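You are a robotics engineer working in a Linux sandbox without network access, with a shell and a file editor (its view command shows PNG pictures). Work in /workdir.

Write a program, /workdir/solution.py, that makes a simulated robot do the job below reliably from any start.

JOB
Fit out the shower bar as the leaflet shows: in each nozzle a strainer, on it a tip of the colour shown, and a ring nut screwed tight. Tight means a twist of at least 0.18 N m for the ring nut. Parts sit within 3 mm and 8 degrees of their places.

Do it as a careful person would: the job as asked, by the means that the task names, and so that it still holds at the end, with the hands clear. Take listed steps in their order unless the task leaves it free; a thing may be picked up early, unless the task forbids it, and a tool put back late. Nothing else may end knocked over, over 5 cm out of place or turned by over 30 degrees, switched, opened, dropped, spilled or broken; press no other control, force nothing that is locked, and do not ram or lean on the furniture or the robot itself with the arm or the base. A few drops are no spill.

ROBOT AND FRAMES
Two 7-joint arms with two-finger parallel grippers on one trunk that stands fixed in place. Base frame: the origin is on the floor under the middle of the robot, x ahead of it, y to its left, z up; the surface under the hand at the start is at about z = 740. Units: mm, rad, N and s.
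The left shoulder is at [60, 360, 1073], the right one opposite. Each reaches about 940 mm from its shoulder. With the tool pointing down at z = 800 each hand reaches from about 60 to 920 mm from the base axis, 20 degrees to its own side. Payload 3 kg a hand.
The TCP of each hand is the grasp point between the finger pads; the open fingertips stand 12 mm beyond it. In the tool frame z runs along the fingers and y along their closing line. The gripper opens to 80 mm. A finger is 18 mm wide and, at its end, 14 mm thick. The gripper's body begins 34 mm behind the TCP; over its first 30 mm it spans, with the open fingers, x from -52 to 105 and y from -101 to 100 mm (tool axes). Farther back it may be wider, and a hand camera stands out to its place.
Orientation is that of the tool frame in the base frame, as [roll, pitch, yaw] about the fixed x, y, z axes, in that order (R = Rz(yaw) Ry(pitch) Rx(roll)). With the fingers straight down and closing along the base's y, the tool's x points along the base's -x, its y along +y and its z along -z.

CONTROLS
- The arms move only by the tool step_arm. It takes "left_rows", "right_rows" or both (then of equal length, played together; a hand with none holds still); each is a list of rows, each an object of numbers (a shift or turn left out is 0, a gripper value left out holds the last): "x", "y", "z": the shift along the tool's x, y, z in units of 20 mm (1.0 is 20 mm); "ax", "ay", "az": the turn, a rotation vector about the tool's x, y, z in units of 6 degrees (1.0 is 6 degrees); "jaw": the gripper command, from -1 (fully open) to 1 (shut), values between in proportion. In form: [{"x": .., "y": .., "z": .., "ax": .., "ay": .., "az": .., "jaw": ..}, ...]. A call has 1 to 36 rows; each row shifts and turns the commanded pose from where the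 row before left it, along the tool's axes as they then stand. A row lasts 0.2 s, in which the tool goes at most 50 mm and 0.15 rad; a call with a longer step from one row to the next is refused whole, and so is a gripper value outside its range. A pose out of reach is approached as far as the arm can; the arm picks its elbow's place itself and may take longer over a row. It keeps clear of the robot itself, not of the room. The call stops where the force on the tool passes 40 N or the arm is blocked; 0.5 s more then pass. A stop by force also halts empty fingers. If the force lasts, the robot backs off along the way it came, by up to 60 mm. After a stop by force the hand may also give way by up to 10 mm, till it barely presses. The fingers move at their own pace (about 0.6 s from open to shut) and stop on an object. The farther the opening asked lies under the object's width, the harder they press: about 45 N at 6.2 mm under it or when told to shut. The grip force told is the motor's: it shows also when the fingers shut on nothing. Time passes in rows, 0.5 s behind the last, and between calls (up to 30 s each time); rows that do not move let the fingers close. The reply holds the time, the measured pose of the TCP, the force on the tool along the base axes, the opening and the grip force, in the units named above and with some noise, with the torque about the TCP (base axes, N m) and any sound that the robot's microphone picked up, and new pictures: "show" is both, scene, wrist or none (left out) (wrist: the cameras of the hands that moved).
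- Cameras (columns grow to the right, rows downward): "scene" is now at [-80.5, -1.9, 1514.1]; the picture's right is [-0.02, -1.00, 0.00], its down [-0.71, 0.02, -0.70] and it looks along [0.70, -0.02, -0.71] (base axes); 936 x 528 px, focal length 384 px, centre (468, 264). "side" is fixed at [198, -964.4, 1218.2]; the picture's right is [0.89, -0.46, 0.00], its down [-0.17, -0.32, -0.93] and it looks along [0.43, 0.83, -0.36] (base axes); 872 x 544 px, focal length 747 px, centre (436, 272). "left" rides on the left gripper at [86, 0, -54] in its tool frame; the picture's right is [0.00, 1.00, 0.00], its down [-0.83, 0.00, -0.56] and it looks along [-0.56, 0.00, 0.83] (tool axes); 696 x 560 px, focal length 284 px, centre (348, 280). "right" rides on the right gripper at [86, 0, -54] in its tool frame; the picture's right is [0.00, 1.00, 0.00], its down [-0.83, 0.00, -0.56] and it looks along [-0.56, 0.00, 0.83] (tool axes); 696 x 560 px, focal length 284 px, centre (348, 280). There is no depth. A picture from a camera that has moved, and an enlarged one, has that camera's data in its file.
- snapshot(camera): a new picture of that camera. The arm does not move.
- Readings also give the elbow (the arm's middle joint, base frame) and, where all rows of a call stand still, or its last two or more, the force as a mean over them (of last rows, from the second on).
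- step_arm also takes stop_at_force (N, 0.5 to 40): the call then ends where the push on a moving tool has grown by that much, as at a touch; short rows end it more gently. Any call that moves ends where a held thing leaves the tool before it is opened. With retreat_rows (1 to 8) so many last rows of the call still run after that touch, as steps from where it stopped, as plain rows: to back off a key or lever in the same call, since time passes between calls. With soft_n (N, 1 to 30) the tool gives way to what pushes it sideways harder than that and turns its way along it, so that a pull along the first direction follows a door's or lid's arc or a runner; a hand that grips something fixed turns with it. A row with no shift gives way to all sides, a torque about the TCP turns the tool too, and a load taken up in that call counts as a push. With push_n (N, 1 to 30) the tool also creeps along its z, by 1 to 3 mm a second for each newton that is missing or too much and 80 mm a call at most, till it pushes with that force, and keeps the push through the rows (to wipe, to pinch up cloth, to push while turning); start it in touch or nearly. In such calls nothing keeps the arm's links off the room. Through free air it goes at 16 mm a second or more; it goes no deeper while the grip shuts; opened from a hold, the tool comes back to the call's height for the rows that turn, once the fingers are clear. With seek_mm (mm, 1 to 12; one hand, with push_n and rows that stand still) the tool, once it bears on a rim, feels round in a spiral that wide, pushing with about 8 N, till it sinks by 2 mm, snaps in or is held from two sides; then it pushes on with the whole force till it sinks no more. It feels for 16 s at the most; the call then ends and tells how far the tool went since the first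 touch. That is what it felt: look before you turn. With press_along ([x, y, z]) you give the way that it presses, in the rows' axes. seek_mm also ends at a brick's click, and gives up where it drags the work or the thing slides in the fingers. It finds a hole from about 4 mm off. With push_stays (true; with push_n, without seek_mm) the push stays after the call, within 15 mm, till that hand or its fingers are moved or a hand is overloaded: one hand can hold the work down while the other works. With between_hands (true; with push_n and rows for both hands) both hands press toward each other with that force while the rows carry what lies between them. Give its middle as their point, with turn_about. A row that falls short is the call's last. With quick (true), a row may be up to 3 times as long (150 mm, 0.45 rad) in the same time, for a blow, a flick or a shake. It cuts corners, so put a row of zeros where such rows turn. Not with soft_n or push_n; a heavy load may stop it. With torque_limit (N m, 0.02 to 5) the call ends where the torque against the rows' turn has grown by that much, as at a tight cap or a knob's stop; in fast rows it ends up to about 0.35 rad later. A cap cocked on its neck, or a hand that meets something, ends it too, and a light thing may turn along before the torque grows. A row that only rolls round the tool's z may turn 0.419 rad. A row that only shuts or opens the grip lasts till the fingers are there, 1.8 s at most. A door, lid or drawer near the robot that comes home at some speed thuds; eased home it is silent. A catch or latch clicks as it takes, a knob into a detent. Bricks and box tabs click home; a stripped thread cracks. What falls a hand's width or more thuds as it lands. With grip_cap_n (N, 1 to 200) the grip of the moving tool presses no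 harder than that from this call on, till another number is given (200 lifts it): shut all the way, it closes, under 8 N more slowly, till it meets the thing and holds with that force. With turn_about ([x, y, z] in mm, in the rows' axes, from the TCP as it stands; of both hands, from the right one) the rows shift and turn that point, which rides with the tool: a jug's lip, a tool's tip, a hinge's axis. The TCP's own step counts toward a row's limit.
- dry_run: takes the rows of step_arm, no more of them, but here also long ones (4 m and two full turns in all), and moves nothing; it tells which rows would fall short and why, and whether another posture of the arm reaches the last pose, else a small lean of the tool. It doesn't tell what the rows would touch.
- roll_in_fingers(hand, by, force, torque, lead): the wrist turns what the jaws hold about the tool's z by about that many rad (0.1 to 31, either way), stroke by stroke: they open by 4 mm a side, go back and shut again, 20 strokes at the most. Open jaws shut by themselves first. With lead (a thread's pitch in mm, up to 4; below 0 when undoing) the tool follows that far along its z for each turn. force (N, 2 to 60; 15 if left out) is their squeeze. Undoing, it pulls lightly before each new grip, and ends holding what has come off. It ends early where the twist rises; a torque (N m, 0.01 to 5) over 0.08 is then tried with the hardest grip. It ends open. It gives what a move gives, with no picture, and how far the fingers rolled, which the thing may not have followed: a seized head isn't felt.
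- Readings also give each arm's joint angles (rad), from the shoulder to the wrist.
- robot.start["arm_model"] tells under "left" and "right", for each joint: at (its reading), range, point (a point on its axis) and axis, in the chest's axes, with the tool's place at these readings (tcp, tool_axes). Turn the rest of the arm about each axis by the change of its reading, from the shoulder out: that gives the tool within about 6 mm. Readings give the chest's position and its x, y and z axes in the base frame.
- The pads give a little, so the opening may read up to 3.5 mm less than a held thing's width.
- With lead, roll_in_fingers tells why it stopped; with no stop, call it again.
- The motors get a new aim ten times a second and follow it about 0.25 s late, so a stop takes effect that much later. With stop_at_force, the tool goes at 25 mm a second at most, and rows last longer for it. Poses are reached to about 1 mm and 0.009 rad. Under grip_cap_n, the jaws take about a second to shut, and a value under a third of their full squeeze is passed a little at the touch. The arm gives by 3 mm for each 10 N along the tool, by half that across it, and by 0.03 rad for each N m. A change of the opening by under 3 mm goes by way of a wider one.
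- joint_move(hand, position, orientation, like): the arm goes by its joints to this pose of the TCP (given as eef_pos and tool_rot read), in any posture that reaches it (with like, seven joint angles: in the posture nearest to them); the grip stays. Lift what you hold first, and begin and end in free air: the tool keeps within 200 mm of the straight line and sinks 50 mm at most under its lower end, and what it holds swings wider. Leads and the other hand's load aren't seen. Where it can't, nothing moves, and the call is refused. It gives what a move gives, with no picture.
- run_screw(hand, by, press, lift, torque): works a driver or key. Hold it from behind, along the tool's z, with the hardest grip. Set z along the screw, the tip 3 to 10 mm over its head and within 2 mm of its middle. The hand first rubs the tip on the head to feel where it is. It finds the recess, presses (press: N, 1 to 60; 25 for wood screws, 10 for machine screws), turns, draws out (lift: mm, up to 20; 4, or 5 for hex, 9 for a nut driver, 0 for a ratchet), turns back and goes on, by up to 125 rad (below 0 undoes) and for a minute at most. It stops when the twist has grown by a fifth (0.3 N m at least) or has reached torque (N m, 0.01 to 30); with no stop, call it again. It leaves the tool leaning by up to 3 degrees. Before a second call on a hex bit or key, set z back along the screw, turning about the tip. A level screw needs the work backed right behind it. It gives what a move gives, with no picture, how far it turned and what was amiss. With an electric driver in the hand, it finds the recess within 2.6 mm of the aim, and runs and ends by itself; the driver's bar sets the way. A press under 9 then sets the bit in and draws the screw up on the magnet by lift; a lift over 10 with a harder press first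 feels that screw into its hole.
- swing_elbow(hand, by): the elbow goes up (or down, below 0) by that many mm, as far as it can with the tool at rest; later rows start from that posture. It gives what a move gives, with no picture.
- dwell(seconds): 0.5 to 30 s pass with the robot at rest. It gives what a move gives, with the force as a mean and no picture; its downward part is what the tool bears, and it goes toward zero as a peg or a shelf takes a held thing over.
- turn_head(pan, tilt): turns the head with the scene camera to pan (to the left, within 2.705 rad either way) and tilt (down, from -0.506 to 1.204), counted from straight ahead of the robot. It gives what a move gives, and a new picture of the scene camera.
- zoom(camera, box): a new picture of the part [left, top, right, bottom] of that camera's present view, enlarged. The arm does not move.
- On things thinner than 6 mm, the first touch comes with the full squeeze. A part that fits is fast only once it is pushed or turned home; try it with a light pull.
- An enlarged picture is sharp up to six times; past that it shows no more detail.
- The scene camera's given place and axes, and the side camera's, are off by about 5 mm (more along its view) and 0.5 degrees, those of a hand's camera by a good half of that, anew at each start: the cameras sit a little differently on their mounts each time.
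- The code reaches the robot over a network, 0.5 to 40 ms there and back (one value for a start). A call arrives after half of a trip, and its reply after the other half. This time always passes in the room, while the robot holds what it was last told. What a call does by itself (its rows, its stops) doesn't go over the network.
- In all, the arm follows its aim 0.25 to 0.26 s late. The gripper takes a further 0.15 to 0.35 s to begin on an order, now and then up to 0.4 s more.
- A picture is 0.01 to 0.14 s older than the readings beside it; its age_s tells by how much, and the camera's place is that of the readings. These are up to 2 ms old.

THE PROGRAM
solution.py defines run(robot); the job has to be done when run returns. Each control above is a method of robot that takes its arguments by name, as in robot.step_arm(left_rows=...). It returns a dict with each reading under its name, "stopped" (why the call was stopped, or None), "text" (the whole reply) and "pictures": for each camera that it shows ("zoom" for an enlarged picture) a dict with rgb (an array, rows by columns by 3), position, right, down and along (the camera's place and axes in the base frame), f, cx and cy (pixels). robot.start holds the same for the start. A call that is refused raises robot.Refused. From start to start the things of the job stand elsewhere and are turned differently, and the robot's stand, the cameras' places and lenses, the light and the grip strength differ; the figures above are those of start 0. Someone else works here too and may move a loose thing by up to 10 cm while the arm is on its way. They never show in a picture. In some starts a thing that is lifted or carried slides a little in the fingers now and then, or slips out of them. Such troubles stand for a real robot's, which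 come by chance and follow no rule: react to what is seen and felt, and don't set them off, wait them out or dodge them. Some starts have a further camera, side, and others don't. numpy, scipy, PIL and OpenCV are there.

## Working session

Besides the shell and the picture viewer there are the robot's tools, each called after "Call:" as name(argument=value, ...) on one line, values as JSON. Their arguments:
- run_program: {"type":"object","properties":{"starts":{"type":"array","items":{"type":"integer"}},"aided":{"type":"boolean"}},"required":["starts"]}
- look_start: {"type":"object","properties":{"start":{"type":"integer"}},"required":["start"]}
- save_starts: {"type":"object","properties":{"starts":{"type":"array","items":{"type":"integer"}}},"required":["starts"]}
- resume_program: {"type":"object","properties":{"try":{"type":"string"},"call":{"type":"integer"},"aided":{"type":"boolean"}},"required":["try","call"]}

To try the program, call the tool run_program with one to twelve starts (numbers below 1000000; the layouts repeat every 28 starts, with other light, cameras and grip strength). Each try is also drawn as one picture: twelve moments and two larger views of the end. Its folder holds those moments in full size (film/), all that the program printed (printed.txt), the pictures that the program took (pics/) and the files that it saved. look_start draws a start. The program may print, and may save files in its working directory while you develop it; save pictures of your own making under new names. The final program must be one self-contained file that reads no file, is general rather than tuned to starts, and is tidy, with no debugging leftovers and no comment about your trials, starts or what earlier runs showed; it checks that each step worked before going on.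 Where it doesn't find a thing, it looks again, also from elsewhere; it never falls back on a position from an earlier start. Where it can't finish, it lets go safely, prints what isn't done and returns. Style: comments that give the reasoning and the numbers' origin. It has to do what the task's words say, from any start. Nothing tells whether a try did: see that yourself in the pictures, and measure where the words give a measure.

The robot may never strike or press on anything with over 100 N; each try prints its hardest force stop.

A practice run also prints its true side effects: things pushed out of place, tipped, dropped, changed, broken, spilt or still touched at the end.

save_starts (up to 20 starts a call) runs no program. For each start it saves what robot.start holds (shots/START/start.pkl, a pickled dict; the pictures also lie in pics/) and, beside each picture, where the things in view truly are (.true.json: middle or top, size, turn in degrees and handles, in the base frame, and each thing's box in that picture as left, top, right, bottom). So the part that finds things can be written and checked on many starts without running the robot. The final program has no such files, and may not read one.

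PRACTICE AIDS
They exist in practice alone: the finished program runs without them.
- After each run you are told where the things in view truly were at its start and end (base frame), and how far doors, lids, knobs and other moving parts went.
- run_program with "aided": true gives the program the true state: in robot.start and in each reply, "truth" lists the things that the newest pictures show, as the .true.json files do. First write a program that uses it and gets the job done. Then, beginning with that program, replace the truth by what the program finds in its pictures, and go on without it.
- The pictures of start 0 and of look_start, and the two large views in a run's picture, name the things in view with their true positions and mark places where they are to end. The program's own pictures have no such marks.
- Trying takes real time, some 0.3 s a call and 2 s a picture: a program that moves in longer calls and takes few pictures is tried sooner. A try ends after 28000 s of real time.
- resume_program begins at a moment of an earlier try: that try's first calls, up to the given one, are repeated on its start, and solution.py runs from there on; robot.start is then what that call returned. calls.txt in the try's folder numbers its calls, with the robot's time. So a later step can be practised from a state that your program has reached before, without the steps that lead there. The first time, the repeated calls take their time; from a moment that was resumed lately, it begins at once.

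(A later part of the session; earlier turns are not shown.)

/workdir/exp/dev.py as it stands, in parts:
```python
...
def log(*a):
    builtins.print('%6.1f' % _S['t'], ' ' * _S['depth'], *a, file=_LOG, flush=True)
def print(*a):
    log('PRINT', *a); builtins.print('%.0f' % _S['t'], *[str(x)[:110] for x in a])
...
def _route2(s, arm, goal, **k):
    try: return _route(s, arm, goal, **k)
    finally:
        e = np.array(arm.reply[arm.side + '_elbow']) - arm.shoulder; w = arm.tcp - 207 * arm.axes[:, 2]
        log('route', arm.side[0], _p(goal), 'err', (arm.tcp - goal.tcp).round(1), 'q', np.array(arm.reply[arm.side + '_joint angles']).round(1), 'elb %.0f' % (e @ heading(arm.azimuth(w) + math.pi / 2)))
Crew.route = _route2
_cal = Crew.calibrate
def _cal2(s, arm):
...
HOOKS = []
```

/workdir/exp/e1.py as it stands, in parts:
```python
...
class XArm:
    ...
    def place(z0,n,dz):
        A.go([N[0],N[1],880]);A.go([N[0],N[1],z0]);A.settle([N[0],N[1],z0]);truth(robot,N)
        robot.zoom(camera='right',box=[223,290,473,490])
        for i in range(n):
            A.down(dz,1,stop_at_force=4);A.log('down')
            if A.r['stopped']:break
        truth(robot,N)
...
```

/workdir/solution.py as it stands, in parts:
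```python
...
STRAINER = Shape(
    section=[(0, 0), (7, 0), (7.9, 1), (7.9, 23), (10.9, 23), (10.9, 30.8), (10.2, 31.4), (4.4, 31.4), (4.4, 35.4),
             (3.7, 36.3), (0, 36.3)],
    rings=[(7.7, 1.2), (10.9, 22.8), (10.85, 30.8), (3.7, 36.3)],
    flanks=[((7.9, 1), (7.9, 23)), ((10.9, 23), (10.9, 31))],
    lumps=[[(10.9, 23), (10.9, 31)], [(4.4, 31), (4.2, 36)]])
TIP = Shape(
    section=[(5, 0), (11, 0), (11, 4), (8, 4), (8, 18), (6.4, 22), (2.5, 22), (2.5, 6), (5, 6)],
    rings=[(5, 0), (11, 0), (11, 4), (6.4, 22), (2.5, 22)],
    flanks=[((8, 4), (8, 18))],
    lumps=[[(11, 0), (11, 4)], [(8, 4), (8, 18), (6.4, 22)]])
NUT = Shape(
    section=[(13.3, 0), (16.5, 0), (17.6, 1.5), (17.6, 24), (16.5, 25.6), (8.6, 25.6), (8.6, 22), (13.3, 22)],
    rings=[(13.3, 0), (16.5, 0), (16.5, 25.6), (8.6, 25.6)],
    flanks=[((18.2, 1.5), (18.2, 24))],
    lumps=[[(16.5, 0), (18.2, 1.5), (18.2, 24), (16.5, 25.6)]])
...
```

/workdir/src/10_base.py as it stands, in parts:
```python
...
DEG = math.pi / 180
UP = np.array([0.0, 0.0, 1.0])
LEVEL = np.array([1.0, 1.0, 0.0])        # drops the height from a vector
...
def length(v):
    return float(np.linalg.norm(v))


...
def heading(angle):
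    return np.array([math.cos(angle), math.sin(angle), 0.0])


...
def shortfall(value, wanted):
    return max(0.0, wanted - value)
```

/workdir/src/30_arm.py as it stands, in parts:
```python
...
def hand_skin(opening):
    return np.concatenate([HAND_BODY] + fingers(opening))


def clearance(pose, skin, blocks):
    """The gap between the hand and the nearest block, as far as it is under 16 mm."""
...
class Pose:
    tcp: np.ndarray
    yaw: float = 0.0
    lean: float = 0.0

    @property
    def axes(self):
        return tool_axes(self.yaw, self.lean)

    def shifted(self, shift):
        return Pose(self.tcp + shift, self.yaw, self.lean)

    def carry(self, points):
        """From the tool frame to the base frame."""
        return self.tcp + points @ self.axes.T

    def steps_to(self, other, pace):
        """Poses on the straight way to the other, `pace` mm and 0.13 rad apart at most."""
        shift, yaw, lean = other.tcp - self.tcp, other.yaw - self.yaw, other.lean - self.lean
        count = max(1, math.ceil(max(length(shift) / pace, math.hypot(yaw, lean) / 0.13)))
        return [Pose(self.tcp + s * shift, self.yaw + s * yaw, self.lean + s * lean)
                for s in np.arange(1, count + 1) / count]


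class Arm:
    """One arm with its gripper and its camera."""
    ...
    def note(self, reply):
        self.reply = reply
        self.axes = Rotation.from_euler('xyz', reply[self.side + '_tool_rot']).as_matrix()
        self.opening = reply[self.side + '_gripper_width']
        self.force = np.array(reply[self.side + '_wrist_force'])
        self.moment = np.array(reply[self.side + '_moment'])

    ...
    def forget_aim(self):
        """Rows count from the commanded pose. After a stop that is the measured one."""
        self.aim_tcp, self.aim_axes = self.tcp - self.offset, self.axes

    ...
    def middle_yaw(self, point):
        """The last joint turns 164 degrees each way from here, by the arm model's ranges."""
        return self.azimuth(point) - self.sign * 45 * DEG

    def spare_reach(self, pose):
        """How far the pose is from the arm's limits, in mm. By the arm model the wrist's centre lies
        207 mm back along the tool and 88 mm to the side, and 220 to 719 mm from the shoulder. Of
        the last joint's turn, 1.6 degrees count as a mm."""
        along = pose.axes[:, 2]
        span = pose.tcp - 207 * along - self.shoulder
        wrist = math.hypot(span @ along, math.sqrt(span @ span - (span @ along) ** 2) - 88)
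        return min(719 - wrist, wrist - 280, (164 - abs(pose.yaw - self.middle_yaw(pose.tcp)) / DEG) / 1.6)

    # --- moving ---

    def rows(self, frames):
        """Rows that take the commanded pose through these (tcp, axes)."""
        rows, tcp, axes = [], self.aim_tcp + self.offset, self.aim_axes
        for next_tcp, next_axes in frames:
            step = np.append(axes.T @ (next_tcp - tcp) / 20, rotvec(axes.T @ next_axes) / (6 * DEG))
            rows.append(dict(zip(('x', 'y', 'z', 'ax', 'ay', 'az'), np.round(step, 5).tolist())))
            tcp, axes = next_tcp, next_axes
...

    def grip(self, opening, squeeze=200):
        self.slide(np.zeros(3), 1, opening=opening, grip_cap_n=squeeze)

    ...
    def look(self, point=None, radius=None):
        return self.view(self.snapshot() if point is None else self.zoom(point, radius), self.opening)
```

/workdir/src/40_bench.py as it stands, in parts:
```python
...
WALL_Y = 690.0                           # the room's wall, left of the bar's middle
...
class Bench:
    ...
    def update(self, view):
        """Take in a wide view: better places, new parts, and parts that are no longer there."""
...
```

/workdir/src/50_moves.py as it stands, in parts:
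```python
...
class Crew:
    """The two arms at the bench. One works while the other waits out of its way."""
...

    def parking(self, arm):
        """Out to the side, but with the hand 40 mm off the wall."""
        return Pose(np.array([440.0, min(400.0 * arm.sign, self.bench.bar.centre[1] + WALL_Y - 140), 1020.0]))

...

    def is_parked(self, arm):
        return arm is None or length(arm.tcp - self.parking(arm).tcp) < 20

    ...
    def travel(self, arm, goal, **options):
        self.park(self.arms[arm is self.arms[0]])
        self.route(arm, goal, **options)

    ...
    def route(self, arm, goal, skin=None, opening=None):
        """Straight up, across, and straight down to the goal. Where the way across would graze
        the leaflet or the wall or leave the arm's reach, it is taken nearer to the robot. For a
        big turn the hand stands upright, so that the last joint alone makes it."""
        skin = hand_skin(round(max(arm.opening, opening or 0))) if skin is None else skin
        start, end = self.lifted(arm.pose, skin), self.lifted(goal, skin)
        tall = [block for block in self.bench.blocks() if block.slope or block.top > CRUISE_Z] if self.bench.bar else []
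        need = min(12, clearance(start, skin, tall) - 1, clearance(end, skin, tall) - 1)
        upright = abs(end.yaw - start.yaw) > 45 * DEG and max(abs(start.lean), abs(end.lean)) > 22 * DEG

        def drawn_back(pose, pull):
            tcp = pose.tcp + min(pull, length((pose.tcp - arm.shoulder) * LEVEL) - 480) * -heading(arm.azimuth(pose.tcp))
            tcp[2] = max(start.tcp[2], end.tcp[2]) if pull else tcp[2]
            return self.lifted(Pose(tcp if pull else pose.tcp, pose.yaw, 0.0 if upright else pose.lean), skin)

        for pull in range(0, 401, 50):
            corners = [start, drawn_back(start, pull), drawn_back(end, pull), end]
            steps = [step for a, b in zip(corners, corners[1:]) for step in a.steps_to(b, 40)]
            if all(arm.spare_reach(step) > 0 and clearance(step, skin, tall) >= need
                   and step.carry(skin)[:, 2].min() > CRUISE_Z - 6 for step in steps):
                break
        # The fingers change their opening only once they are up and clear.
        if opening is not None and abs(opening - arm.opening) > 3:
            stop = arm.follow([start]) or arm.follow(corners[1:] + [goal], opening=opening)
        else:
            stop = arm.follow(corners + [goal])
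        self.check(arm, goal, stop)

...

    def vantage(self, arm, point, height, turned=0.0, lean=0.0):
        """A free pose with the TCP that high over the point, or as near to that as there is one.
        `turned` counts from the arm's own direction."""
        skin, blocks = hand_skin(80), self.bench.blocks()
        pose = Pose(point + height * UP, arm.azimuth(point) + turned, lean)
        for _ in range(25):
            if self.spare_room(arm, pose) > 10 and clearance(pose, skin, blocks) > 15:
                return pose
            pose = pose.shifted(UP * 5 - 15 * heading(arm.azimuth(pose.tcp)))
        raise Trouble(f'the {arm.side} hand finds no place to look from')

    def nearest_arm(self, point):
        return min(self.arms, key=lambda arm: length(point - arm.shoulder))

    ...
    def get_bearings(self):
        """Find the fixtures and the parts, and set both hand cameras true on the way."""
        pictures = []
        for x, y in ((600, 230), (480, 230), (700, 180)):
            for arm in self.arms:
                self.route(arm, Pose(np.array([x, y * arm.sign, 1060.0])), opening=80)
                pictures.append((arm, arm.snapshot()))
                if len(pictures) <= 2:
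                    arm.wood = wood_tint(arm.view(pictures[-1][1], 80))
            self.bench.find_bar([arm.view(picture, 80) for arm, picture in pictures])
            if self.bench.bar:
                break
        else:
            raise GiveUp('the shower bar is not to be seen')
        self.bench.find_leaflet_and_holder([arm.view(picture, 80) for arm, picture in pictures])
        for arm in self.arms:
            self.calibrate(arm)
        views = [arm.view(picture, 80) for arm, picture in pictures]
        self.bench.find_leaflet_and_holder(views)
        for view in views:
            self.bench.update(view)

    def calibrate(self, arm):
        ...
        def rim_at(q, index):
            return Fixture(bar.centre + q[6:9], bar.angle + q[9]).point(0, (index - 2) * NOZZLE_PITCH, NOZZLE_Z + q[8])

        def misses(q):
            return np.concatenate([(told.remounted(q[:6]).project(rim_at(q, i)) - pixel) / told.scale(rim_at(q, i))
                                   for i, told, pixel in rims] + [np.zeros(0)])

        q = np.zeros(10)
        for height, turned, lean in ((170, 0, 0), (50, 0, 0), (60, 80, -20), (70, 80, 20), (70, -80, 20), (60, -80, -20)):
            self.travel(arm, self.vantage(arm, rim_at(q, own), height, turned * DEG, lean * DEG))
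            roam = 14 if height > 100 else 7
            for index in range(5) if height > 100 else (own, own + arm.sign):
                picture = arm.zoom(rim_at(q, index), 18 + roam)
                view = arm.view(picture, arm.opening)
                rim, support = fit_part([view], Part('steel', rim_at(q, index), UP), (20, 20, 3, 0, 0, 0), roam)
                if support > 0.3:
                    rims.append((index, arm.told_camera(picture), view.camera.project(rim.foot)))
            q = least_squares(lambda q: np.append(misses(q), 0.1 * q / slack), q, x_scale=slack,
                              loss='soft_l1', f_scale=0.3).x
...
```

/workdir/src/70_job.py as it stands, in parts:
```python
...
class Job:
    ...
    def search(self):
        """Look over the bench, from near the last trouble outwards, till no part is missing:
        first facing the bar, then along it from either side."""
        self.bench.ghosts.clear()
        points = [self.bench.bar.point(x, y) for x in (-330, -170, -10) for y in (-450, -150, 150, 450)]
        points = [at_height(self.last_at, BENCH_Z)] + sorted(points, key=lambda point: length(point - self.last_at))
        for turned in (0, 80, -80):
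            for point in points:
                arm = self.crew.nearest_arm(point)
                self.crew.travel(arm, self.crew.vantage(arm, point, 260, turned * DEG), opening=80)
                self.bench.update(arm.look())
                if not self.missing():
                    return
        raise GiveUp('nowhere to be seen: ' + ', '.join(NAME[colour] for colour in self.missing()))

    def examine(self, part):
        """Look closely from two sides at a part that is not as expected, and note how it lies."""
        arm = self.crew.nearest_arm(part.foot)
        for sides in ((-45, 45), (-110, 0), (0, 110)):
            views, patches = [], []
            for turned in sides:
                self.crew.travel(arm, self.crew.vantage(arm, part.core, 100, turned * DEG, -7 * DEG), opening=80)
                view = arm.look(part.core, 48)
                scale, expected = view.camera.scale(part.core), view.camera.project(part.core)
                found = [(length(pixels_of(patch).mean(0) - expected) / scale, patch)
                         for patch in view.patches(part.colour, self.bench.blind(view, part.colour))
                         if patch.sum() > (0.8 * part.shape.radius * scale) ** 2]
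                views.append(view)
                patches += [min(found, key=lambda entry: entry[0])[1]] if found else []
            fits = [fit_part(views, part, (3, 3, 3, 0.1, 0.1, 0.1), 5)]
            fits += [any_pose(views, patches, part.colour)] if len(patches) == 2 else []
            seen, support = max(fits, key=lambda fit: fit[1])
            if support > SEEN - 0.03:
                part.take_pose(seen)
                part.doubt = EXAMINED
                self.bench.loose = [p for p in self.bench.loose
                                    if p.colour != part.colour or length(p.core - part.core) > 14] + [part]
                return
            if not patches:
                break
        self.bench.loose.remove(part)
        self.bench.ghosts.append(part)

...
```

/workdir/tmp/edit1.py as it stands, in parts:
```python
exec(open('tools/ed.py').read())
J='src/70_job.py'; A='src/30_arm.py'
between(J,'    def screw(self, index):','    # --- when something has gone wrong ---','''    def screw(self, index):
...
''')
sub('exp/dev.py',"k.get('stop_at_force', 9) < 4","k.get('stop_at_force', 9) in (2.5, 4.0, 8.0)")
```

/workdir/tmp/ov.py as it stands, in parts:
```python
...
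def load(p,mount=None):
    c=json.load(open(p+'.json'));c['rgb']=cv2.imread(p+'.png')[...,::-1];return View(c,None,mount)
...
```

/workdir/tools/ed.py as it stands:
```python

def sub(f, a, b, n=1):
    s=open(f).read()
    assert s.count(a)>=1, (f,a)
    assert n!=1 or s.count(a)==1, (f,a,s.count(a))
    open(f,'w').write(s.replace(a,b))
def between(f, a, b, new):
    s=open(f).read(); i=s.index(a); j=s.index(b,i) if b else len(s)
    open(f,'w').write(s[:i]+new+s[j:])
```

```bash
cd /workdir && awk '$1>120 && $1<272' runs/014_start9/log.txt | grep " route l" | cut -c1-200; echo; for s in 2 3 4 7 9 12; do echo -n "$s: "; grep " route l" runs/014_start$s/log.txt | awk '{print $NF}' | sort -n | sed -n '1p;$p' | tr '\n' ' '; grep " route r" runs/014_start$s/log.txt | awk '{print $NF}' | sort -n | sed -n '1p;$p' | tr '\n' ' '; echo; done; python3 - <<'E'
import pickle, numpy as np
s=pickle.load(open('/workdir/shots/9/start.pkl','rb'))
np.set_printoptions(precision=3, suppress=True)
m=s['arm_model']['left']
print(type(m))
for k,v in (m.items() if isinstance(m,dict) else enumerate(m)): print(k,v)
E
```

```text
 139.2   route l [824.3  18.7 866. ] y-3 l16 err [ 0.3 -0.2  0.3] q [ 0.4  1.1  0.   0.9 -0.2  0.9  0.5] elb 6
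 152.4   route l [433.   90.2 799.3] y-0 l16 err [ 0.7  1.9 -1.6] q [ 0.8  0.3 -0.3  2.5 -1.   0.1  1.5] elb 3
 165.1   route l [ 440.  400. 1020.] y0 l0 err [-1.5 -0.1 -0.7] q [ 0.4 -0.5 -0.5  2.7 -0.3  0.9  0.1] elb 73
 211.3   route l [734.5   7.  865.6] y10 l12 err [-1.6  0.3 -0.7] q [ 0.7  0.8 -0.2  1.4  0.1  0.7  0.7] elb -29
 227.1   route l [421.7  -1.9 785.2] y15 l12 err [ 0.1  0.1 -1.9] q [ 1.2  0.5 -0.4  2.4 -0.1  0.2  1.3] elb -40
 240.9   route l [ 440.  400. 1020.] y0 l0 err [ -5.4 -84.3 -32.3] q [ 0.8 -0.6 -0.7  2.7 -0.5  0.9  0.5] elb 118
 247.0   route l [ 440.  400. 1020.] y0 l0 err [ -5.2 -78.7 -31.2] q [ 0.8 -0.5 -0.7  2.7 -0.5  0.9  0.5] elb 108
 252.4   route l [ 440.  400. 1020.] y0 l0 err [ -2.3 -46.1 -17.3] q [ 0.7 -0.6 -0.7  2.7 -0.5  0.9  0.4] elb 119
 258.4   route l [ 440.  400. 1020.] y0 l0 err [ -2.8 -39.4 -16.6] q [ 0.7 -0.6 -0.7  2.7 -0.4  0.9  0.3] elb 109
 264.0   route l [ 440.  400. 1020.] y0 l0 err [-0.3  0.  -0. ] q [ 0.6 -0.6 -0.7  2.6 -0.4  1.   0.2] elb 120

2: -22 61 -81 55 
3: -128 137 -54 31 
4: -85 107 -62 225 
7: -58 150 -73 69 
9: -40 120 -69 65 
12: -77 154 -83 132 
<class 'dict'>
at [0.31137, 0.10734, 0.07487, 1.9881, -0.00925, 1.04632, 0.39043]
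range [[-2.86234, 2.86234], [-1.72788, 1.72788], [-2.86234, 2.86234], [0.10472, 3.03687], [-2.86234, 2.86234], [-0.57596, 3.12414], [-3.64774, 2.07694]]
point [[60.0, 360.0, 0.0], [60.0, 360.0, 0.0], [92.3, 349.6, 314.2], [168.2, 318.7, 305.4], [514.1, 177.2, 184.5], [514.1, 177.2, 184.5], [595.5, 143.7, 77.5]]
axis [[0.0, 0.0, -1.0], [0.3063, 0.9519, 0.0], [-0.1021, 0.0328, -0.9942], [0.3762, 0.9265, -0.008], [-0.8005, 0.3294, 0.5007], [0.3805, 0.9248, 0.0], [0.0, 0.0, 1.0]]
slides [False, False, False, False, False, False, False]
tcp [595.5, 143.7, -22.5]
tool_axes [[-1.0, -0.0001, 0.0], [-0.0001, 1.0, 0.0], [0.0, 0.0, -1.0]]
```

View /workdir/runs/014_start9/film.png

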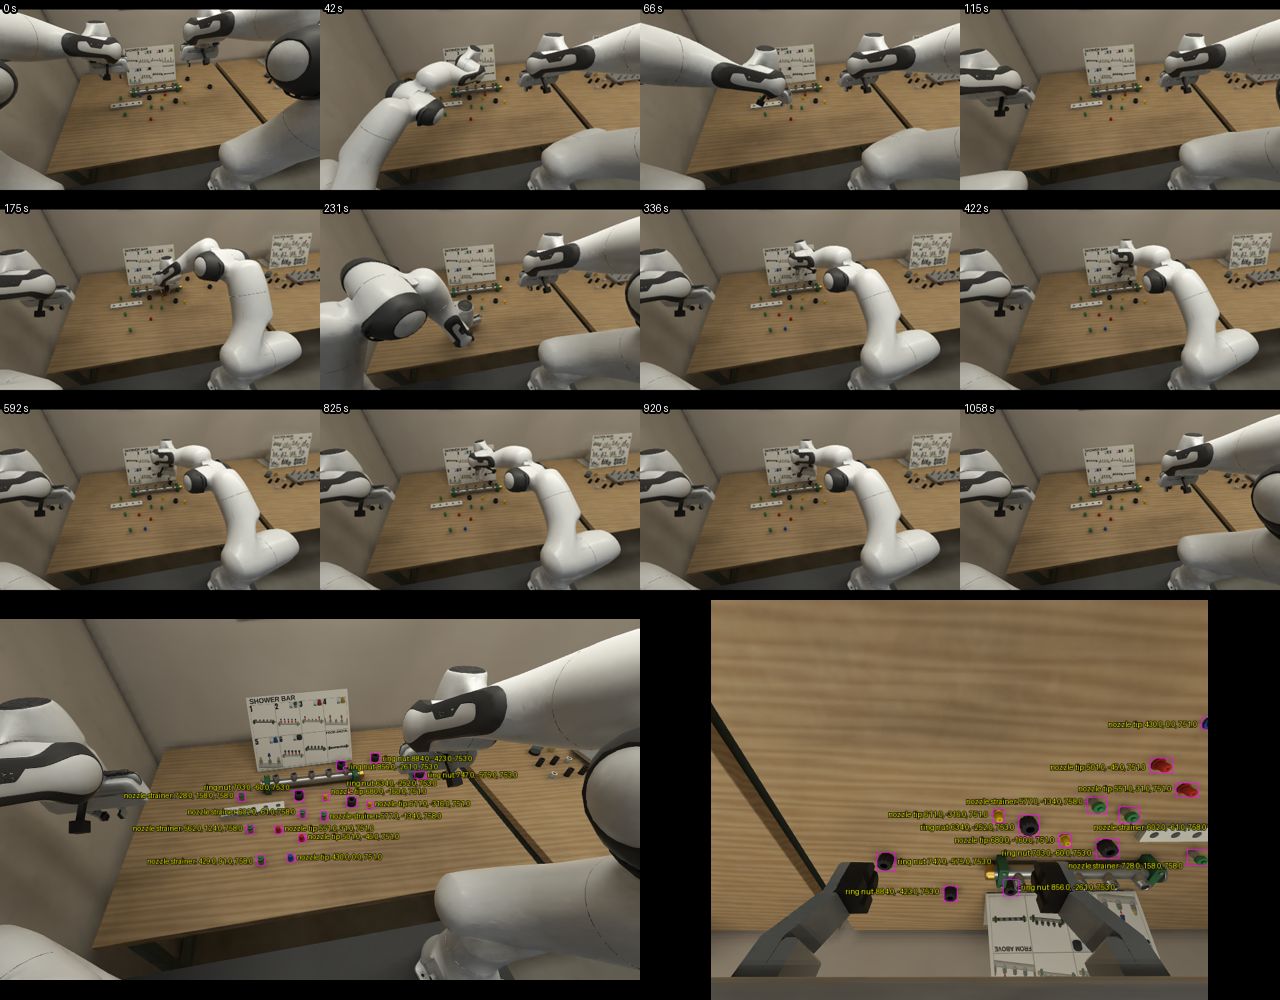

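```bash
cd /workdir && cat > tools/summ.py <<'E'
import sys,re,glob
for d in sys.argv[1:]:
    L=open(d+'/log.txt').read().split('\n')
    fits=[];cur=None;low=[];out=[]
    for l in L:
        w=l.split()
        if len(w)<2: continue
        if w[1]=='fetch': col=w[4]; 
        if w[1]=='fit': cur=[col,0]; fits.append(cur)
        if w[1] in('screw','fetch'): cur=None
        if cur and w[1]=='play' and ("stop_at_force': 4.0" in l or "stop_at_force': 8.0" in l or "PUSH" in l): cur[1]+=1
        m=re.search(r'#(\d+) (\w+) (\w+) .* s (-?[\d.]+)',l)
        if m and float(m[4])<0.36 and ' t17' not in l and ' t180' not in l: low.append('#%s %s %s %s'%(m[1],m[2],m[3],m[4]))
        if w[1] in('PRINT',) or 'Traceback' in l: out.append(l.strip()[:90])
    cnt=lambda k:sum(1 for l in L if len(l.split())>1 and l.split()[1]==k)
    ey=[float(m[1]) for l in L for m in [re.search(r'route l.* wall (-?\d+)',l)] if m]
    print(d,'| tries',''.join('%s%d '%(c[:3],n) for c,n in fits if n!=1),'| fetch',cnt('fetch'),'examine',cnt('examine'),'search',cnt('search'),'put',cnt('put_down'),'screw',cnt('screw'),'swing',cnt('swing'),'elbow-wall',min(ey,default=0))
    print('   low:',', '.join(low[:14]), '...' if len(low)>14 else '')
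    for o in out[:8]: print('   ',o)
E
python3 tools/summ.py runs/014_start{2,3,4,7,12}; grep -h "torque_limit': 0.38" runs/014*/log.txt | sed -E 's/.*(y-?[0-9]+ l-?[0-9]+).*(M \[[^]]*\]) stopped in (row [0-9]+).*/\1 \3/' | tr '\n' ';'
```

```text
runs/014_start2 | tries  | fetch 16 examine 1 search 0 put 1 screw 5 swing 0 elbow-wall 0
   low: #2 fetch red 0.09, #3 fetch red 0.02 
    866.6  PRINT The shower bar is fitted out.
runs/014_start3 | tries gre2  | fetch 19 examine 3 search 0 put 2 screw 5 swing 0 elbow-wall 0
   low: #4 fetch green 0.32, #7 fetch yellow 0.15, #82 fetch black 0.00, #84 examine black 0.01 
    758.2  PRINT the right hand finds no place to look from
    986.8  PRINT The shower bar is fitted out.
runs/014_start4 | tries  | fetch 18 examine 3 search 1 put 3 screw 5 swing 0 elbow-wall 0
   low: #5 fetch green 0.29, #7 fetch yellow 0.27, #8 fetch yellow 0.13 
    991.0  PRINT The shower bar is fitted out.
runs/014_start7 | tries gre2 gre2 bla0  | fetch 21 examine 4 search 2 put 4 screw 5 swing 0 elbow-wall 0
   low: #3 examine black 0.15, #4 fetch green 0.24, #5 fetch green 0.11, #7 fetch yellow 0.32, #8 fetch yellow 0.13, #12 fetch black 0.07, #40 check_grip green 0.34, #63 fetch blue 0.00, #64 examine blue -0.00, #66 fetch blue 0.25, #67 check_grip blue 0.26 
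    548.5  PRINT stopped in row 7 (right hand): the held thing left the tool; the commanded po
    1057.9  PRINT The shower bar is fitted out.
runs/014_start12 | tries red2 bla0  | fetch 19 examine 4 search 1 put 2 screw 5 swing 0 elbow-wall 0
   low: #4 fetch yellow 0.24, #5 fetch yellow 0.00, #7 fetch black 0.10, #9 fetch black -0.00, #87 fetch black 0.10, #89 examine black 0.04 
    501.6  PRINT stopped in row 11 (right hand): the held thing left the tool; the commanded p
    993.4  PRINT The shower bar is fitted out.
y18 l0 row 14;y27 l0 row 9;y-25 l14 row 9;y10 l14 row 21;y-2 l28 row 10;y26 l0 row 7;y33 l-0 row 10;y29 l-0 row 8;y-103 l0 row 10;y-106 l-0 row 17;y40 l-0 row 6;y-87 l-0 row 9; 717.5   play 30 {'torque_limit': 0.38} [768.6 129.9 821.1] y-104 l0 err [-0.4 -0.3  0.4] w 35.5 F [-0.9  0.2 -0.4] M [0.02 0.   0.12] ;y67 l0 row 4;y-93 l0 row 10;y-116 l-0 row 24;y22 l0 row 3;y27 l-0 row 10;y15 l0 row 10;y-103 l-0 row 15;y-115 l0 row 10;y23 l-0 row 27;y22 l0 row 10;y29 l0 row 8;y-116 l0 row 20;y-114 l0 row 8;
```

```bash
cd /workdir && awk '$1>535 && $1<600' runs/014_start7/log.txt | cut -c1-190 | head -24; echo; awk '$1>488 && $1<545' runs/014_start12/log.txt | cut -c1-190 | head -24
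```

```text
 535.1   route r [ 611.7 -121.1  864. ] y30 l0 err [-0.2 -0.2 -0.4] q [ 0.4  0.4 -0.   2.   0.   0.7 -0.1] elb 3
 536.7   #73 fetch black [ 610.4 -118.9  740. ] t0.1 d [-1.21  2.14  0.  ] s 0.48 truth [-0.5 -1.1  0.2] t0
 536.7   #74 fetch black [ 610.5 -118.9  765.6] t179.9 d [ 0.04  0.03 -0.05] s 0.30 truth [-0.5 -1.1  0.2] t0
 545.1   play 1 {'grip_cap_n': 20} [ 610.2 -119.   763. ] y30 l-0 err [-0.3 -0.   1. ] w 36.2 F [-0.1  0.8  0.9] M [-0.01 -0.02  0.  ] 
 545.1   #75 fetch black [ 610.4 -118.8  740. ] t0.2 d [0.01 0.11 0.02] s 0.49 truth [-0.5 -1.2  0.2] t0
 546.6  fit
 548.5   play 11 {} [ 660.2 -104.4  881.5] y25 l-1 err [-110.3  -33.9  -10.5] w 7.6 F [ 0.1  0.3 -1.3] M [0.   0.05 0.02] stopped in row 7 (right hand): the held thing left the tool; the com
 548.5   route r [770.5 -70.5 892.1] y15 l0 err [-110.3  -33.9  -10.5] q [ 0.5  0.5 -0.1  1.8  0.   0.8 -0.1] elb 7
 548.5  PRINT stopped in row 7 (right hand): the held thing left the tool; the commanded pose is now the measured one
 548.5  free_hands
 548.5  search
 553.7   route r [ 660.2 -104.4 1000. ] y23 l0 err [ 0.6 -2.8 -0.8] q [ 0.4  0.4 -0.1  1.7  0.   1.  -0. ] elb 7
 553.7   update + black[ 615. -140.]/2 -
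 553.7  fetch Move(0.8 right black [ 615.3 -139.5  740. ] t0.0 pick [ 615.3 -139.5  762. ] y15 l0 op 49 put [770.6 -69.  825.8] y15 l0 noz 2)
 556.4   route r [ 615.3 -139.5  864. ] y15 l0 err [1.3 1.7 0.4] q [ 0.4  0.4 -0.1  2.   0.   0.7  0.1] elb 6
 558.0   #76 fetch black [ 614.5 -139.5  740. ] t0.1 d [-0.95 -0.26 -0.  ] s 0.50 truth [-0.5 -0.5  0.2] t0
 558.0   #77 fetch black [ 614.5 -139.5  765.6] t179.9 d [ 0.03  0.01 -0.04] s 0.33 truth [-0.5 -0.5  0.2] t0
 562.7   play 1 {'grip_cap_n': 20} [ 614.8 -139.3  762.3] y15 l0 err [0.3 0.2 0.3] w 35.7 F [ 0.6 -0.5 -0.4] M [-0.02  0.   -0.02] 
 562.7   #78 fetch black [ 614.3 -139.3  740. ] t0.1 d [-0.13  0.16  0.02] s 0.49 truth [-0.4 -0.7  0.2] t0
 564.1  fit
 566.9   route r [770.9 -70.3 891.2] y15 l0 err [ 0.9  0.5 -0. ] q [ 0.4  0.9 -0.1  1.1  0.1  1.1  0.1] elb 4
 566.9   #79 check_grip black [771.3 -70.  869.1] t0.0 d [-0.1  -0.05  0.02] s 0.49 truth [-0.4 -1.1  0.1] t0
 566.9   #80 fit blue [770.8 -70.2 816.7] t0.1 d [0.23 0.1  0.  ] s 0.63 truth [-0.8 -0.8  0.3] t0
 577.6   play 38 {'stop_at_force': 8.0} [770.1 -69.  826.7] y15 l1 err [ 0.   0.6 -0.8] w 35.8 F [-0.5 -0.7  0.4] M [ 0.   -0.02 -0.01] 

 490.2   route r [ 675.5 -399.9  864. ] y-0 l0 err [ 0.9 -0.1  0.7] q [ 0.   0.5 -0.1  2.   0.1  0.7 -0.1] elb 11
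 491.8   #70 fetch black [ 674.9 -397.5  740. ] t0.1 d [-1.04 -0.14 -0.  ] s 0.59 truth [1.1 0.5 0.2] t0
 491.8   #71 fetch black [ 675.  -397.5  765.5] t179.9 d [ 0.07  0.01 -0.08] s 0.35 truth [1.  0.5 0.3] t0
 497.5   play 1 {'grip_cap_n': 20} [ 674.4 -398.4  761.2] y0 l-0 err [ 0.5 -0.9 -0.8] w 35.8 F [ 0.6  0.3 -0.7] M [ 0.    0.03 -0.02] 
 497.5   #72 fetch black [ 674.5 -398.5  740. ] t0.1 d [-0.44 -1.04  0.03] s 0.49 truth [1.5 0.5 0.2] t0
 499.0  fit
 501.6   play 14 {} [ 772.4 -226.5  884.9] y10 l-0 err [-47.3 -85.5  -5. ] w 7.7 F [ 1.6  1.6 -0.4] M [-0.12  0.12 -0.01] stopped in row 11 (right hand): the held thing left the tool; the co
 501.6   route r [ 819.7 -141.   889.9] y15 l0 err [-47.3 -85.5  -5. ] q [ 0.2  0.8  0.   1.4 -0.   1.   0. ] elb -0
 501.6  PRINT stopped in row 11 (right hand): the held thing left the tool; the commanded pose is now the measured one
 501.6  free_hands
 501.6  search
 507.3   route r [ 772.4 -226.5 1000. ] y11 l0 err [-2.  -2.1  1.4] q [ 0.2  0.6  0.   1.4 -0.   1.2  0. ] elb 1
 508.5   route r [ 809.4 -220.5 1000. ] y11 l0 err [-0.3 -1.   0.5] q [ 0.2  0.8  0.   1.1 -0.   1.3  0. ] elb -1
 510.3   route r [ 649.4 -220.3 1000. ] y13 l0 err [-0.6 -1.  -1.3] q [ 0.2  0.2  0.   1.9 -0.   1.   0. ] elb -4
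 510.3   update + black[ 693. -351.]/3 -
 510.3  fetch Move(0.8 right black [ 743.7 -383.5  740. ] t0.0 pick [ 743.7 -383.5  762. ] y-0 l0 op 49 put [ 819.5 -140.5  825.8] y15 l0 noz 1)
 513.4   route r [ 743.7 -383.5  864. ] y-0 l0 err [ 0.1  0.1 -0.5] q [ 0.   0.7 -0.1  1.7  0.1  0.8 -0.1] elb 10
 513.4   update + black[ 700. -326.]/1 -
 515.0   #73 fetch black [ 741.6 -384.   740. ] t0.0 d [-2.06 -0.5  -0.  ] s 0.53 truth [0.4 1.  0.2] t0
 515.0   #74 fetch black [ 741.7 -384.   765.5] t180.0 d [ 0.07  0.01 -0.08] s 0.30 truth [0.3 1.  0.3] t0
 521.4   play 1 {'grip_cap_n': 20} [ 741.7 -383.8  761.2] y-0 l0 err [ 0.1  0.2 -0.8] w 35.7 F [-0.3 -0.1 -0.3] M [0.05 0.   0.  ] 
 521.4   #75 fetch black [ 741.4 -383.6  740. ] t0.1 d [-0.14  0.39 -0.  ] s 0.52 truth [0.6 0.6 0.2] t0
 522.9  fit
 526.0   route r [ 820.2 -140.6  889.8] y15 l-0 err [-0.1  1.1 -0.7] q [ 0.3  1.1  0.   0.9 -0.   1.2  0. ] elb -2
```

```bash
cd /workdir && nproc && cat > tmp/edit2.py <<'E'
exec(open('tools/ed.py').read())
J='src/70_job.py'; A='src/30_arm.py'; M='src/50_moves.py'
between(A,'    def spare_reach(self, pose):','    # --- moving ---','''    def wrist(self, pose):
        """The wrist's centre, from the shoulder. By the arm model it lies 207 mm back along the tool
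        and 88 mm to the side, towards the shoulder."""
        along = pose.axes[:, 2]
        span = pose.tcp - 207 * along - self.shoulder
        aside = span - (span @ along) * along
        return span - 88 * aside / length(aside)

    def spare_reach(self, pose):
        """How far the pose is from the arm's limits, in mm. The wrist gets 719 mm from the shoulder.
        Of the last joint's turn, 1.6 degrees count as a mm."""
        wrist = length(self.wrist(pose))
        return min(719 - wrist, wrist - 280, (164 - abs(pose.yaw - self.middle_yaw(pose.tcp)) / DEG) / 1.6)

    def elbow_swing(self, pose):
        """How far the elbow may stand out to the side. With the upper arm upright it is 82 mm ahead of
        the shoulder and 316 over it; a wrist nearer than the forearm's 393 mm pushes it back or aside."""
        wrist = self.wrist(pose)
        return 30 + shortfall(math.hypot(length(wrist * LEVEL) - 82, wrist[2] - 316), 393)

''')
sub(A,'''    def grip(self, opening, squeeze=200):''','''    def raise_elbow(self):
        """Left to itself the elbow wanders sideways, towards the wall or a joint's limit."""
        wrist = self.wrist(self.pose) * LEVEL
        if abs((self.reply[self.side + '_elbow'] - self.shoulder) @ np.cross(UP, wrist)) > 60 * length(wrist):
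            self.note(self.robot.swing_elbow(hand=self.side, by=200))
            self.forget_aim()

    def grip(self, opening, squeeze=200):''')
between(M,'    def parking(self, arm):','    def is_parked','''    @property
    def wall_y(self):
        return self.bench.bar.centre[1] + WALL_Y

    def parking(self, arm):
        """Out to the side; the left arm with its hand 50 mm off the wall and its upper arm upright."""
        return Pose(np.array([440.0, -400.0, 1020.0] if arm.sign < 0 else [530.0, min(470.0, self.wall_y - 150), 980.0]))

    def spare_room(self, arm, pose):
        """The arm's spare reach, or less where it comes near the parked one or its elbow, whose
        housing stands out by about 100 mm, near the wall."""
        other = self.arms[arm is self.arms[0]]
        return min(arm.spare_reach(pose), length((pose.tcp - self.parking(other).tcp) * LEVEL) - 280,
                   self.wall_y - arm.shoulder[1] - arm.elbow_swing(pose) - 110)

''')
sub(M,'''        skin = hand_skin(round(max(arm.opening, opening or 0))) if skin is None else skin
''','''        arm.raise_elbow()
        skin = hand_skin(round(max(arm.opening, opening or 0))) if skin is None else skin
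''')
between(M,'    def vantage(self','    def nearest_arm','''    def hover(self, arm, point, height, turned=0.0, lean=0.0):
        """Take the open hand that high over the point, or as near to that as it can go. `turned`
        counts from the arm's own direction. Returns False if there is no such place."""
        skin, blocks, azimuth = hand_skin(80), self.bench.blocks(), arm.azimuth(point)
        for out in sorted(range(-375, 200, 15), key=abs):
            pose = Pose(point + out * heading(azimuth) + (height + max(0, -out / 3)) * UP, azimuth + turned, lean)
            if self.spare_room(arm, pose) > 10 and clearance(pose, skin, blocks) > 15:
                self.travel(arm, pose, opening=80)
                return True
        return False

''')
sub(M,'''            self.travel(arm, self.vantage(arm, rim_at(q, own), height, turned * DEG, lean * DEG))
''','''            if not self.hover(arm, rim_at(q, own), height, turned * DEG, lean * DEG):
                continue
''')
sub(M,"((600, 230), (480, 230), (700, 180))","((600, 230), (540, 150), (700, 180))")
sub(J,'''                self.crew.travel(arm, self.crew.vantage(arm, point, 260, turned * DEG), opening=80)
                self.bench.update(arm.look())
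''','''                if self.crew.hover(arm, point, 260, turned * DEG):
                    self.bench.update(arm.look())
''')
sub(J,"((-45, 45), (-110, 0), (0, 110))","((-45, 45), (-100, 0), (0, 100))")
sub(J,'''                self.crew.travel(arm, self.crew.vantage(arm, part.core, 100, turned * DEG, -7 * DEG), opening=80)
                view =''','''                self.crew.hover(arm, part.core, 100, turned * DEG, -7 * DEG)
                view =''')
sub('exp/dev.py',"""'elb %.0f' % (e @ heading(arm.azimuth(w) + math.pi / 2)))""","""'elb %.0f' % (e @ heading(arm.azimuth(w) + math.pi / 2)), 'wall %.0f' % (s.wall_y - arm.reply[arm.side + '_elbow'][1] if s.bench.bar else 999))""")
sub('exp/dev.py',"_cal = Crew.calibrate","""_re = Arm.raise_elbow
def _re2(a):
    r, t, p = a.reply, a.reply['t'], a.tcp; _re(a)
    if a.reply is not r: log('swing', a.side, '%.1fs' % (a.reply['t'] - t), np.array(r[a.side + '_elbow']), np.array(a.reply[a.side + '_elbow']), 'tcp', (a.tcp - p).round(1), a.reply['stopped'])
Arm.raise_elbow = _re2
_cal = Crew.calibrate""")
E
python3 tmp/edit2.py && grep -n vantage src/*.py tmp/t8.py tmp/lay.py; cat tmp/t8.py; cat tmp/lay.py
```

```text
2
exec(open('/workdir/tools/lib.py').read())
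import time
class R: pass
def _p(p): return 'None' if p is None else 'y%.0f l%.0f' % (p.yaw / DEG, p.lean / DEG)
print(abs(tool_axes(.7,.3)-turn(.7*UP)@turn([0,-.3,0])@np.diag([-1.,1,-1])).max())
for s in map(int,sys.argv[1:]):
    r=R();r.start=pickle.load(open(f'shots/{s}/start.pkl','rb'))
    j=Job(r);c=j.crew
    for a in c.arms: a.wood=wood_tint(a.view(r.start['pictures'][a.side],80))
    views=[a.view(r.start['pictures'][a.side],80) for a in c.arms]
    b=c.bench;b.find_bar(views);b.find_leaflet_and_holder(views)
    b.bar=Fixture(np.array([b.holder.centre[0]//50*50+120,round((b.bar.centre[1]-30)/50)*50+30,740.]),0.)
    T={}
    for cam in('scene','left','right','side'):
        if os.path.exists(f'shots/{s}/pics/000_{cam}.true.json'):
            for t_ in json.load(open(f'shots/{s}/pics/000_{cam}.true.json'))['things']:T[(t_['name'],*t_['centre'])]=t_
    tips=['red','red','yellow','yellow','blue']
    for t_ in T.values():
        col={'nozzle strainer':'green','ring nut':'black'}.get(t_['name']) or (tips.pop(0) if t_['name']=='nozzle tip' else None)
        if col: b.loose.append(Part(col,at_height(t_['centre'],740),UP))
    print('start',s,len(b.loose),end=': ');t0=time.time()
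    if j.missing(): print('missing');continue
    out=[]
    for k in range(40):
        if not any(j.open_nozzles(col) for col in SHAPE):break
        try:m=j.next_move([p for p in b.loose if j.is_awkward(p)])
        except GiveUp as e: out.append('GIVEUP %s %s'%(e,[p.foot for p in b.loose]));break
        b.loose.remove(m.part)
        if m.nozzle is None:
            held=in_hand(m.part,m.pick.tcp,m.pick.axes);put=j.planner.set_down(m.arm,held,m.pick,j.planner.free_spots(m.part.foot),b.blocks())[1]
            b.loose.append(Part(m.part.colour,at_height(put.carry(held.foot),740),UP))
            out.append('R%s%s(%s %.0f)'%(m.part.colour[:3],m.part.foot[:2],_p(m.pick),m.cost))
        else:
            b.stacks[m.nozzle].append(Part(m.part.colour,b.nozzle(m.nozzle).foot+SEAT[m.part.shape]*UP,UP))
            out.append('%s%d%s'%(m.arm.side[0],m.nozzle,'' if m.cost<2.5 else '(%s>%s %.0f)'%(_p(m.pick),_p(m.put),m.cost)))
            if m.part.shape is NUT:
                b.stacks[m.nozzle][2].foot[2]-=4
                a,p,st=j.planner.strokes(m.nozzle)
                if st<4.8:out.append('S%s%.0f/%.0f'%(a.side[0],p.lean/DEG,st/DEG))
    print(*out,'%.0fs'%(time.time()-t0),flush=True)
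exec(open('/workdir/tools/lib.py').read())
class R: pass
def setup(s):
    r=R();r.start=pickle.load(open(f'/workdir/shots/{s}/start.pkl','rb'))
    j=Job(r);c=j.crew
    for a in c.arms: a.wood=wood_tint(a.view(r.start['pictures'][a.side],80))
    views=[a.view(r.start['pictures'][a.side],80) for a in c.arms]
    b=c.bench;b.find_bar(views);b.find_leaflet_and_holder(views)
    b.bar=Fixture(np.array([b.holder.centre[0]//50*50+120,round((b.bar.centre[1]-30)/50)*50+30,740.]),0.)
    T={}
    for cam in('scene','left','right','side'):
        if os.path.exists(f'/workdir/shots/{s}/pics/000_{cam}.true.json'):
            for t_ in json.load(open(f'/workdir/shots/{s}/pics/000_{cam}.true.json'))['things']:T[(t_['name'],*t_['centre'])]=t_
    tips=['red','red','yellow','yellow','blue']
    for t_ in T.values():
        col={'nozzle strainer':'green','ring nut':'black'}.get(t_['name']) or (tips.pop(0) if t_['name']=='nozzle tip' else None)
        if col: b.loose.append(Part(col,at_height(t_['centre'],740),UP))
    return j,T
if __name__=='__main__':
    import matplotlib
```

```bash
cd /workdir && cat > exp/drop.py <<'E'


# deliberate drops, to practise the recovery
def _drop_hook(job):
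    seed = int(abs(job.robot.start['left_eef_pos'][0]) * 10) + DROP_SEED
    rng = np.random.default_rng(seed)
    todo = {sh: set(rng.choice(5, n, replace=False).tolist()) for sh, n in ((STRAINER, 1), (TIP, 1), (NUT, 1))}
    count = {STRAINER: -1, TIP: -1, NUT: -1}
    fit, step = job.fit, job.robot.step_arm
    armed = []
    def fit2(move):
        count[move.part.shape] += 1
        if count[move.part.shape] in todo[move.part.shape]: armed.append(move.arm.side)
        return fit(move)
    job.fit = fit2
    class Proxy:
        def __getattr__(self, name): return getattr(job.robot, name)
        def step_arm(self, **k):
            rows = k.get(armed[0] + '_rows') if armed else None
            if rows and len(rows) > 5:
                armed.pop()
                i = int(rng.integers(0, len(rows) - 4))
                rows[i]['jaw'] = -0.3
                rows += [dict() for _ in range(4)][:36 - len(rows)]
                rows[min(i + 5, len(rows) - 1)]['jaw'] = 1
                log('DROP at row', i, 'of', len(rows))
            return step(**k)
    for arm in job.crew.arms: arm.robot = Proxy()
DROP_SEED = 0
HOOKS.append(_drop_hook)
E
python3 tmp/t8.py 9 1 3 12 && cat src/*.py exp/dev.py exp/drop.py > solution.py && python3 -c "import solution" && rm -f log.txt
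```

```text
2.220446049250313e-16
start 9 15: Ryel[742.  10.](y-170 l-12 18) Rgre[821.  20.](y-3 l15 11) Rblu[ 721. -188.](y180 l0 9) Rbla[ 811. -190.](y0 l0 11) r0 r1 r2 r3 l4 r0 l4 r1 r3 r2 r0 r2 l4 r3 r1(y0 l14>y0 l14 4) 31s
start 1 15: r0 r1 r2 l4 l3(y-15 l14>y-30 l14 4) r0 l4 r1 r3 r2 r0 r1 r3 r2 r4 3s
start 3 15: Rgre[738. 246.](y-0 l5 9) Rred[723.  75.](y-180 l0 9) l4 l3 l2 l1 r0 r0 l4 l3 r1(y15 l14>y30 l14 4) l2 l4 l3 r0 l2 r1(y0 l14>y30 l14 4) 13s
start 12 15: Rgre[785.  45.](y0 l7 10) Rred[889.  94.](y8 l33 33) Rbla[896. -71.](y10 l35 34) r0 r1 r2 r3(y45 l14>y30 l14 4) l4(y-90 l7>y-15 l7 6) r0 l4 r1 r3(y30 l14>y30 l14 4) r2(y0 l7>y15 l7 3) r0 r1 l4 Sl14/133 r2 Sr14/133 r3(y0 l14>y30 l14 4) Sr28/105 15s
```

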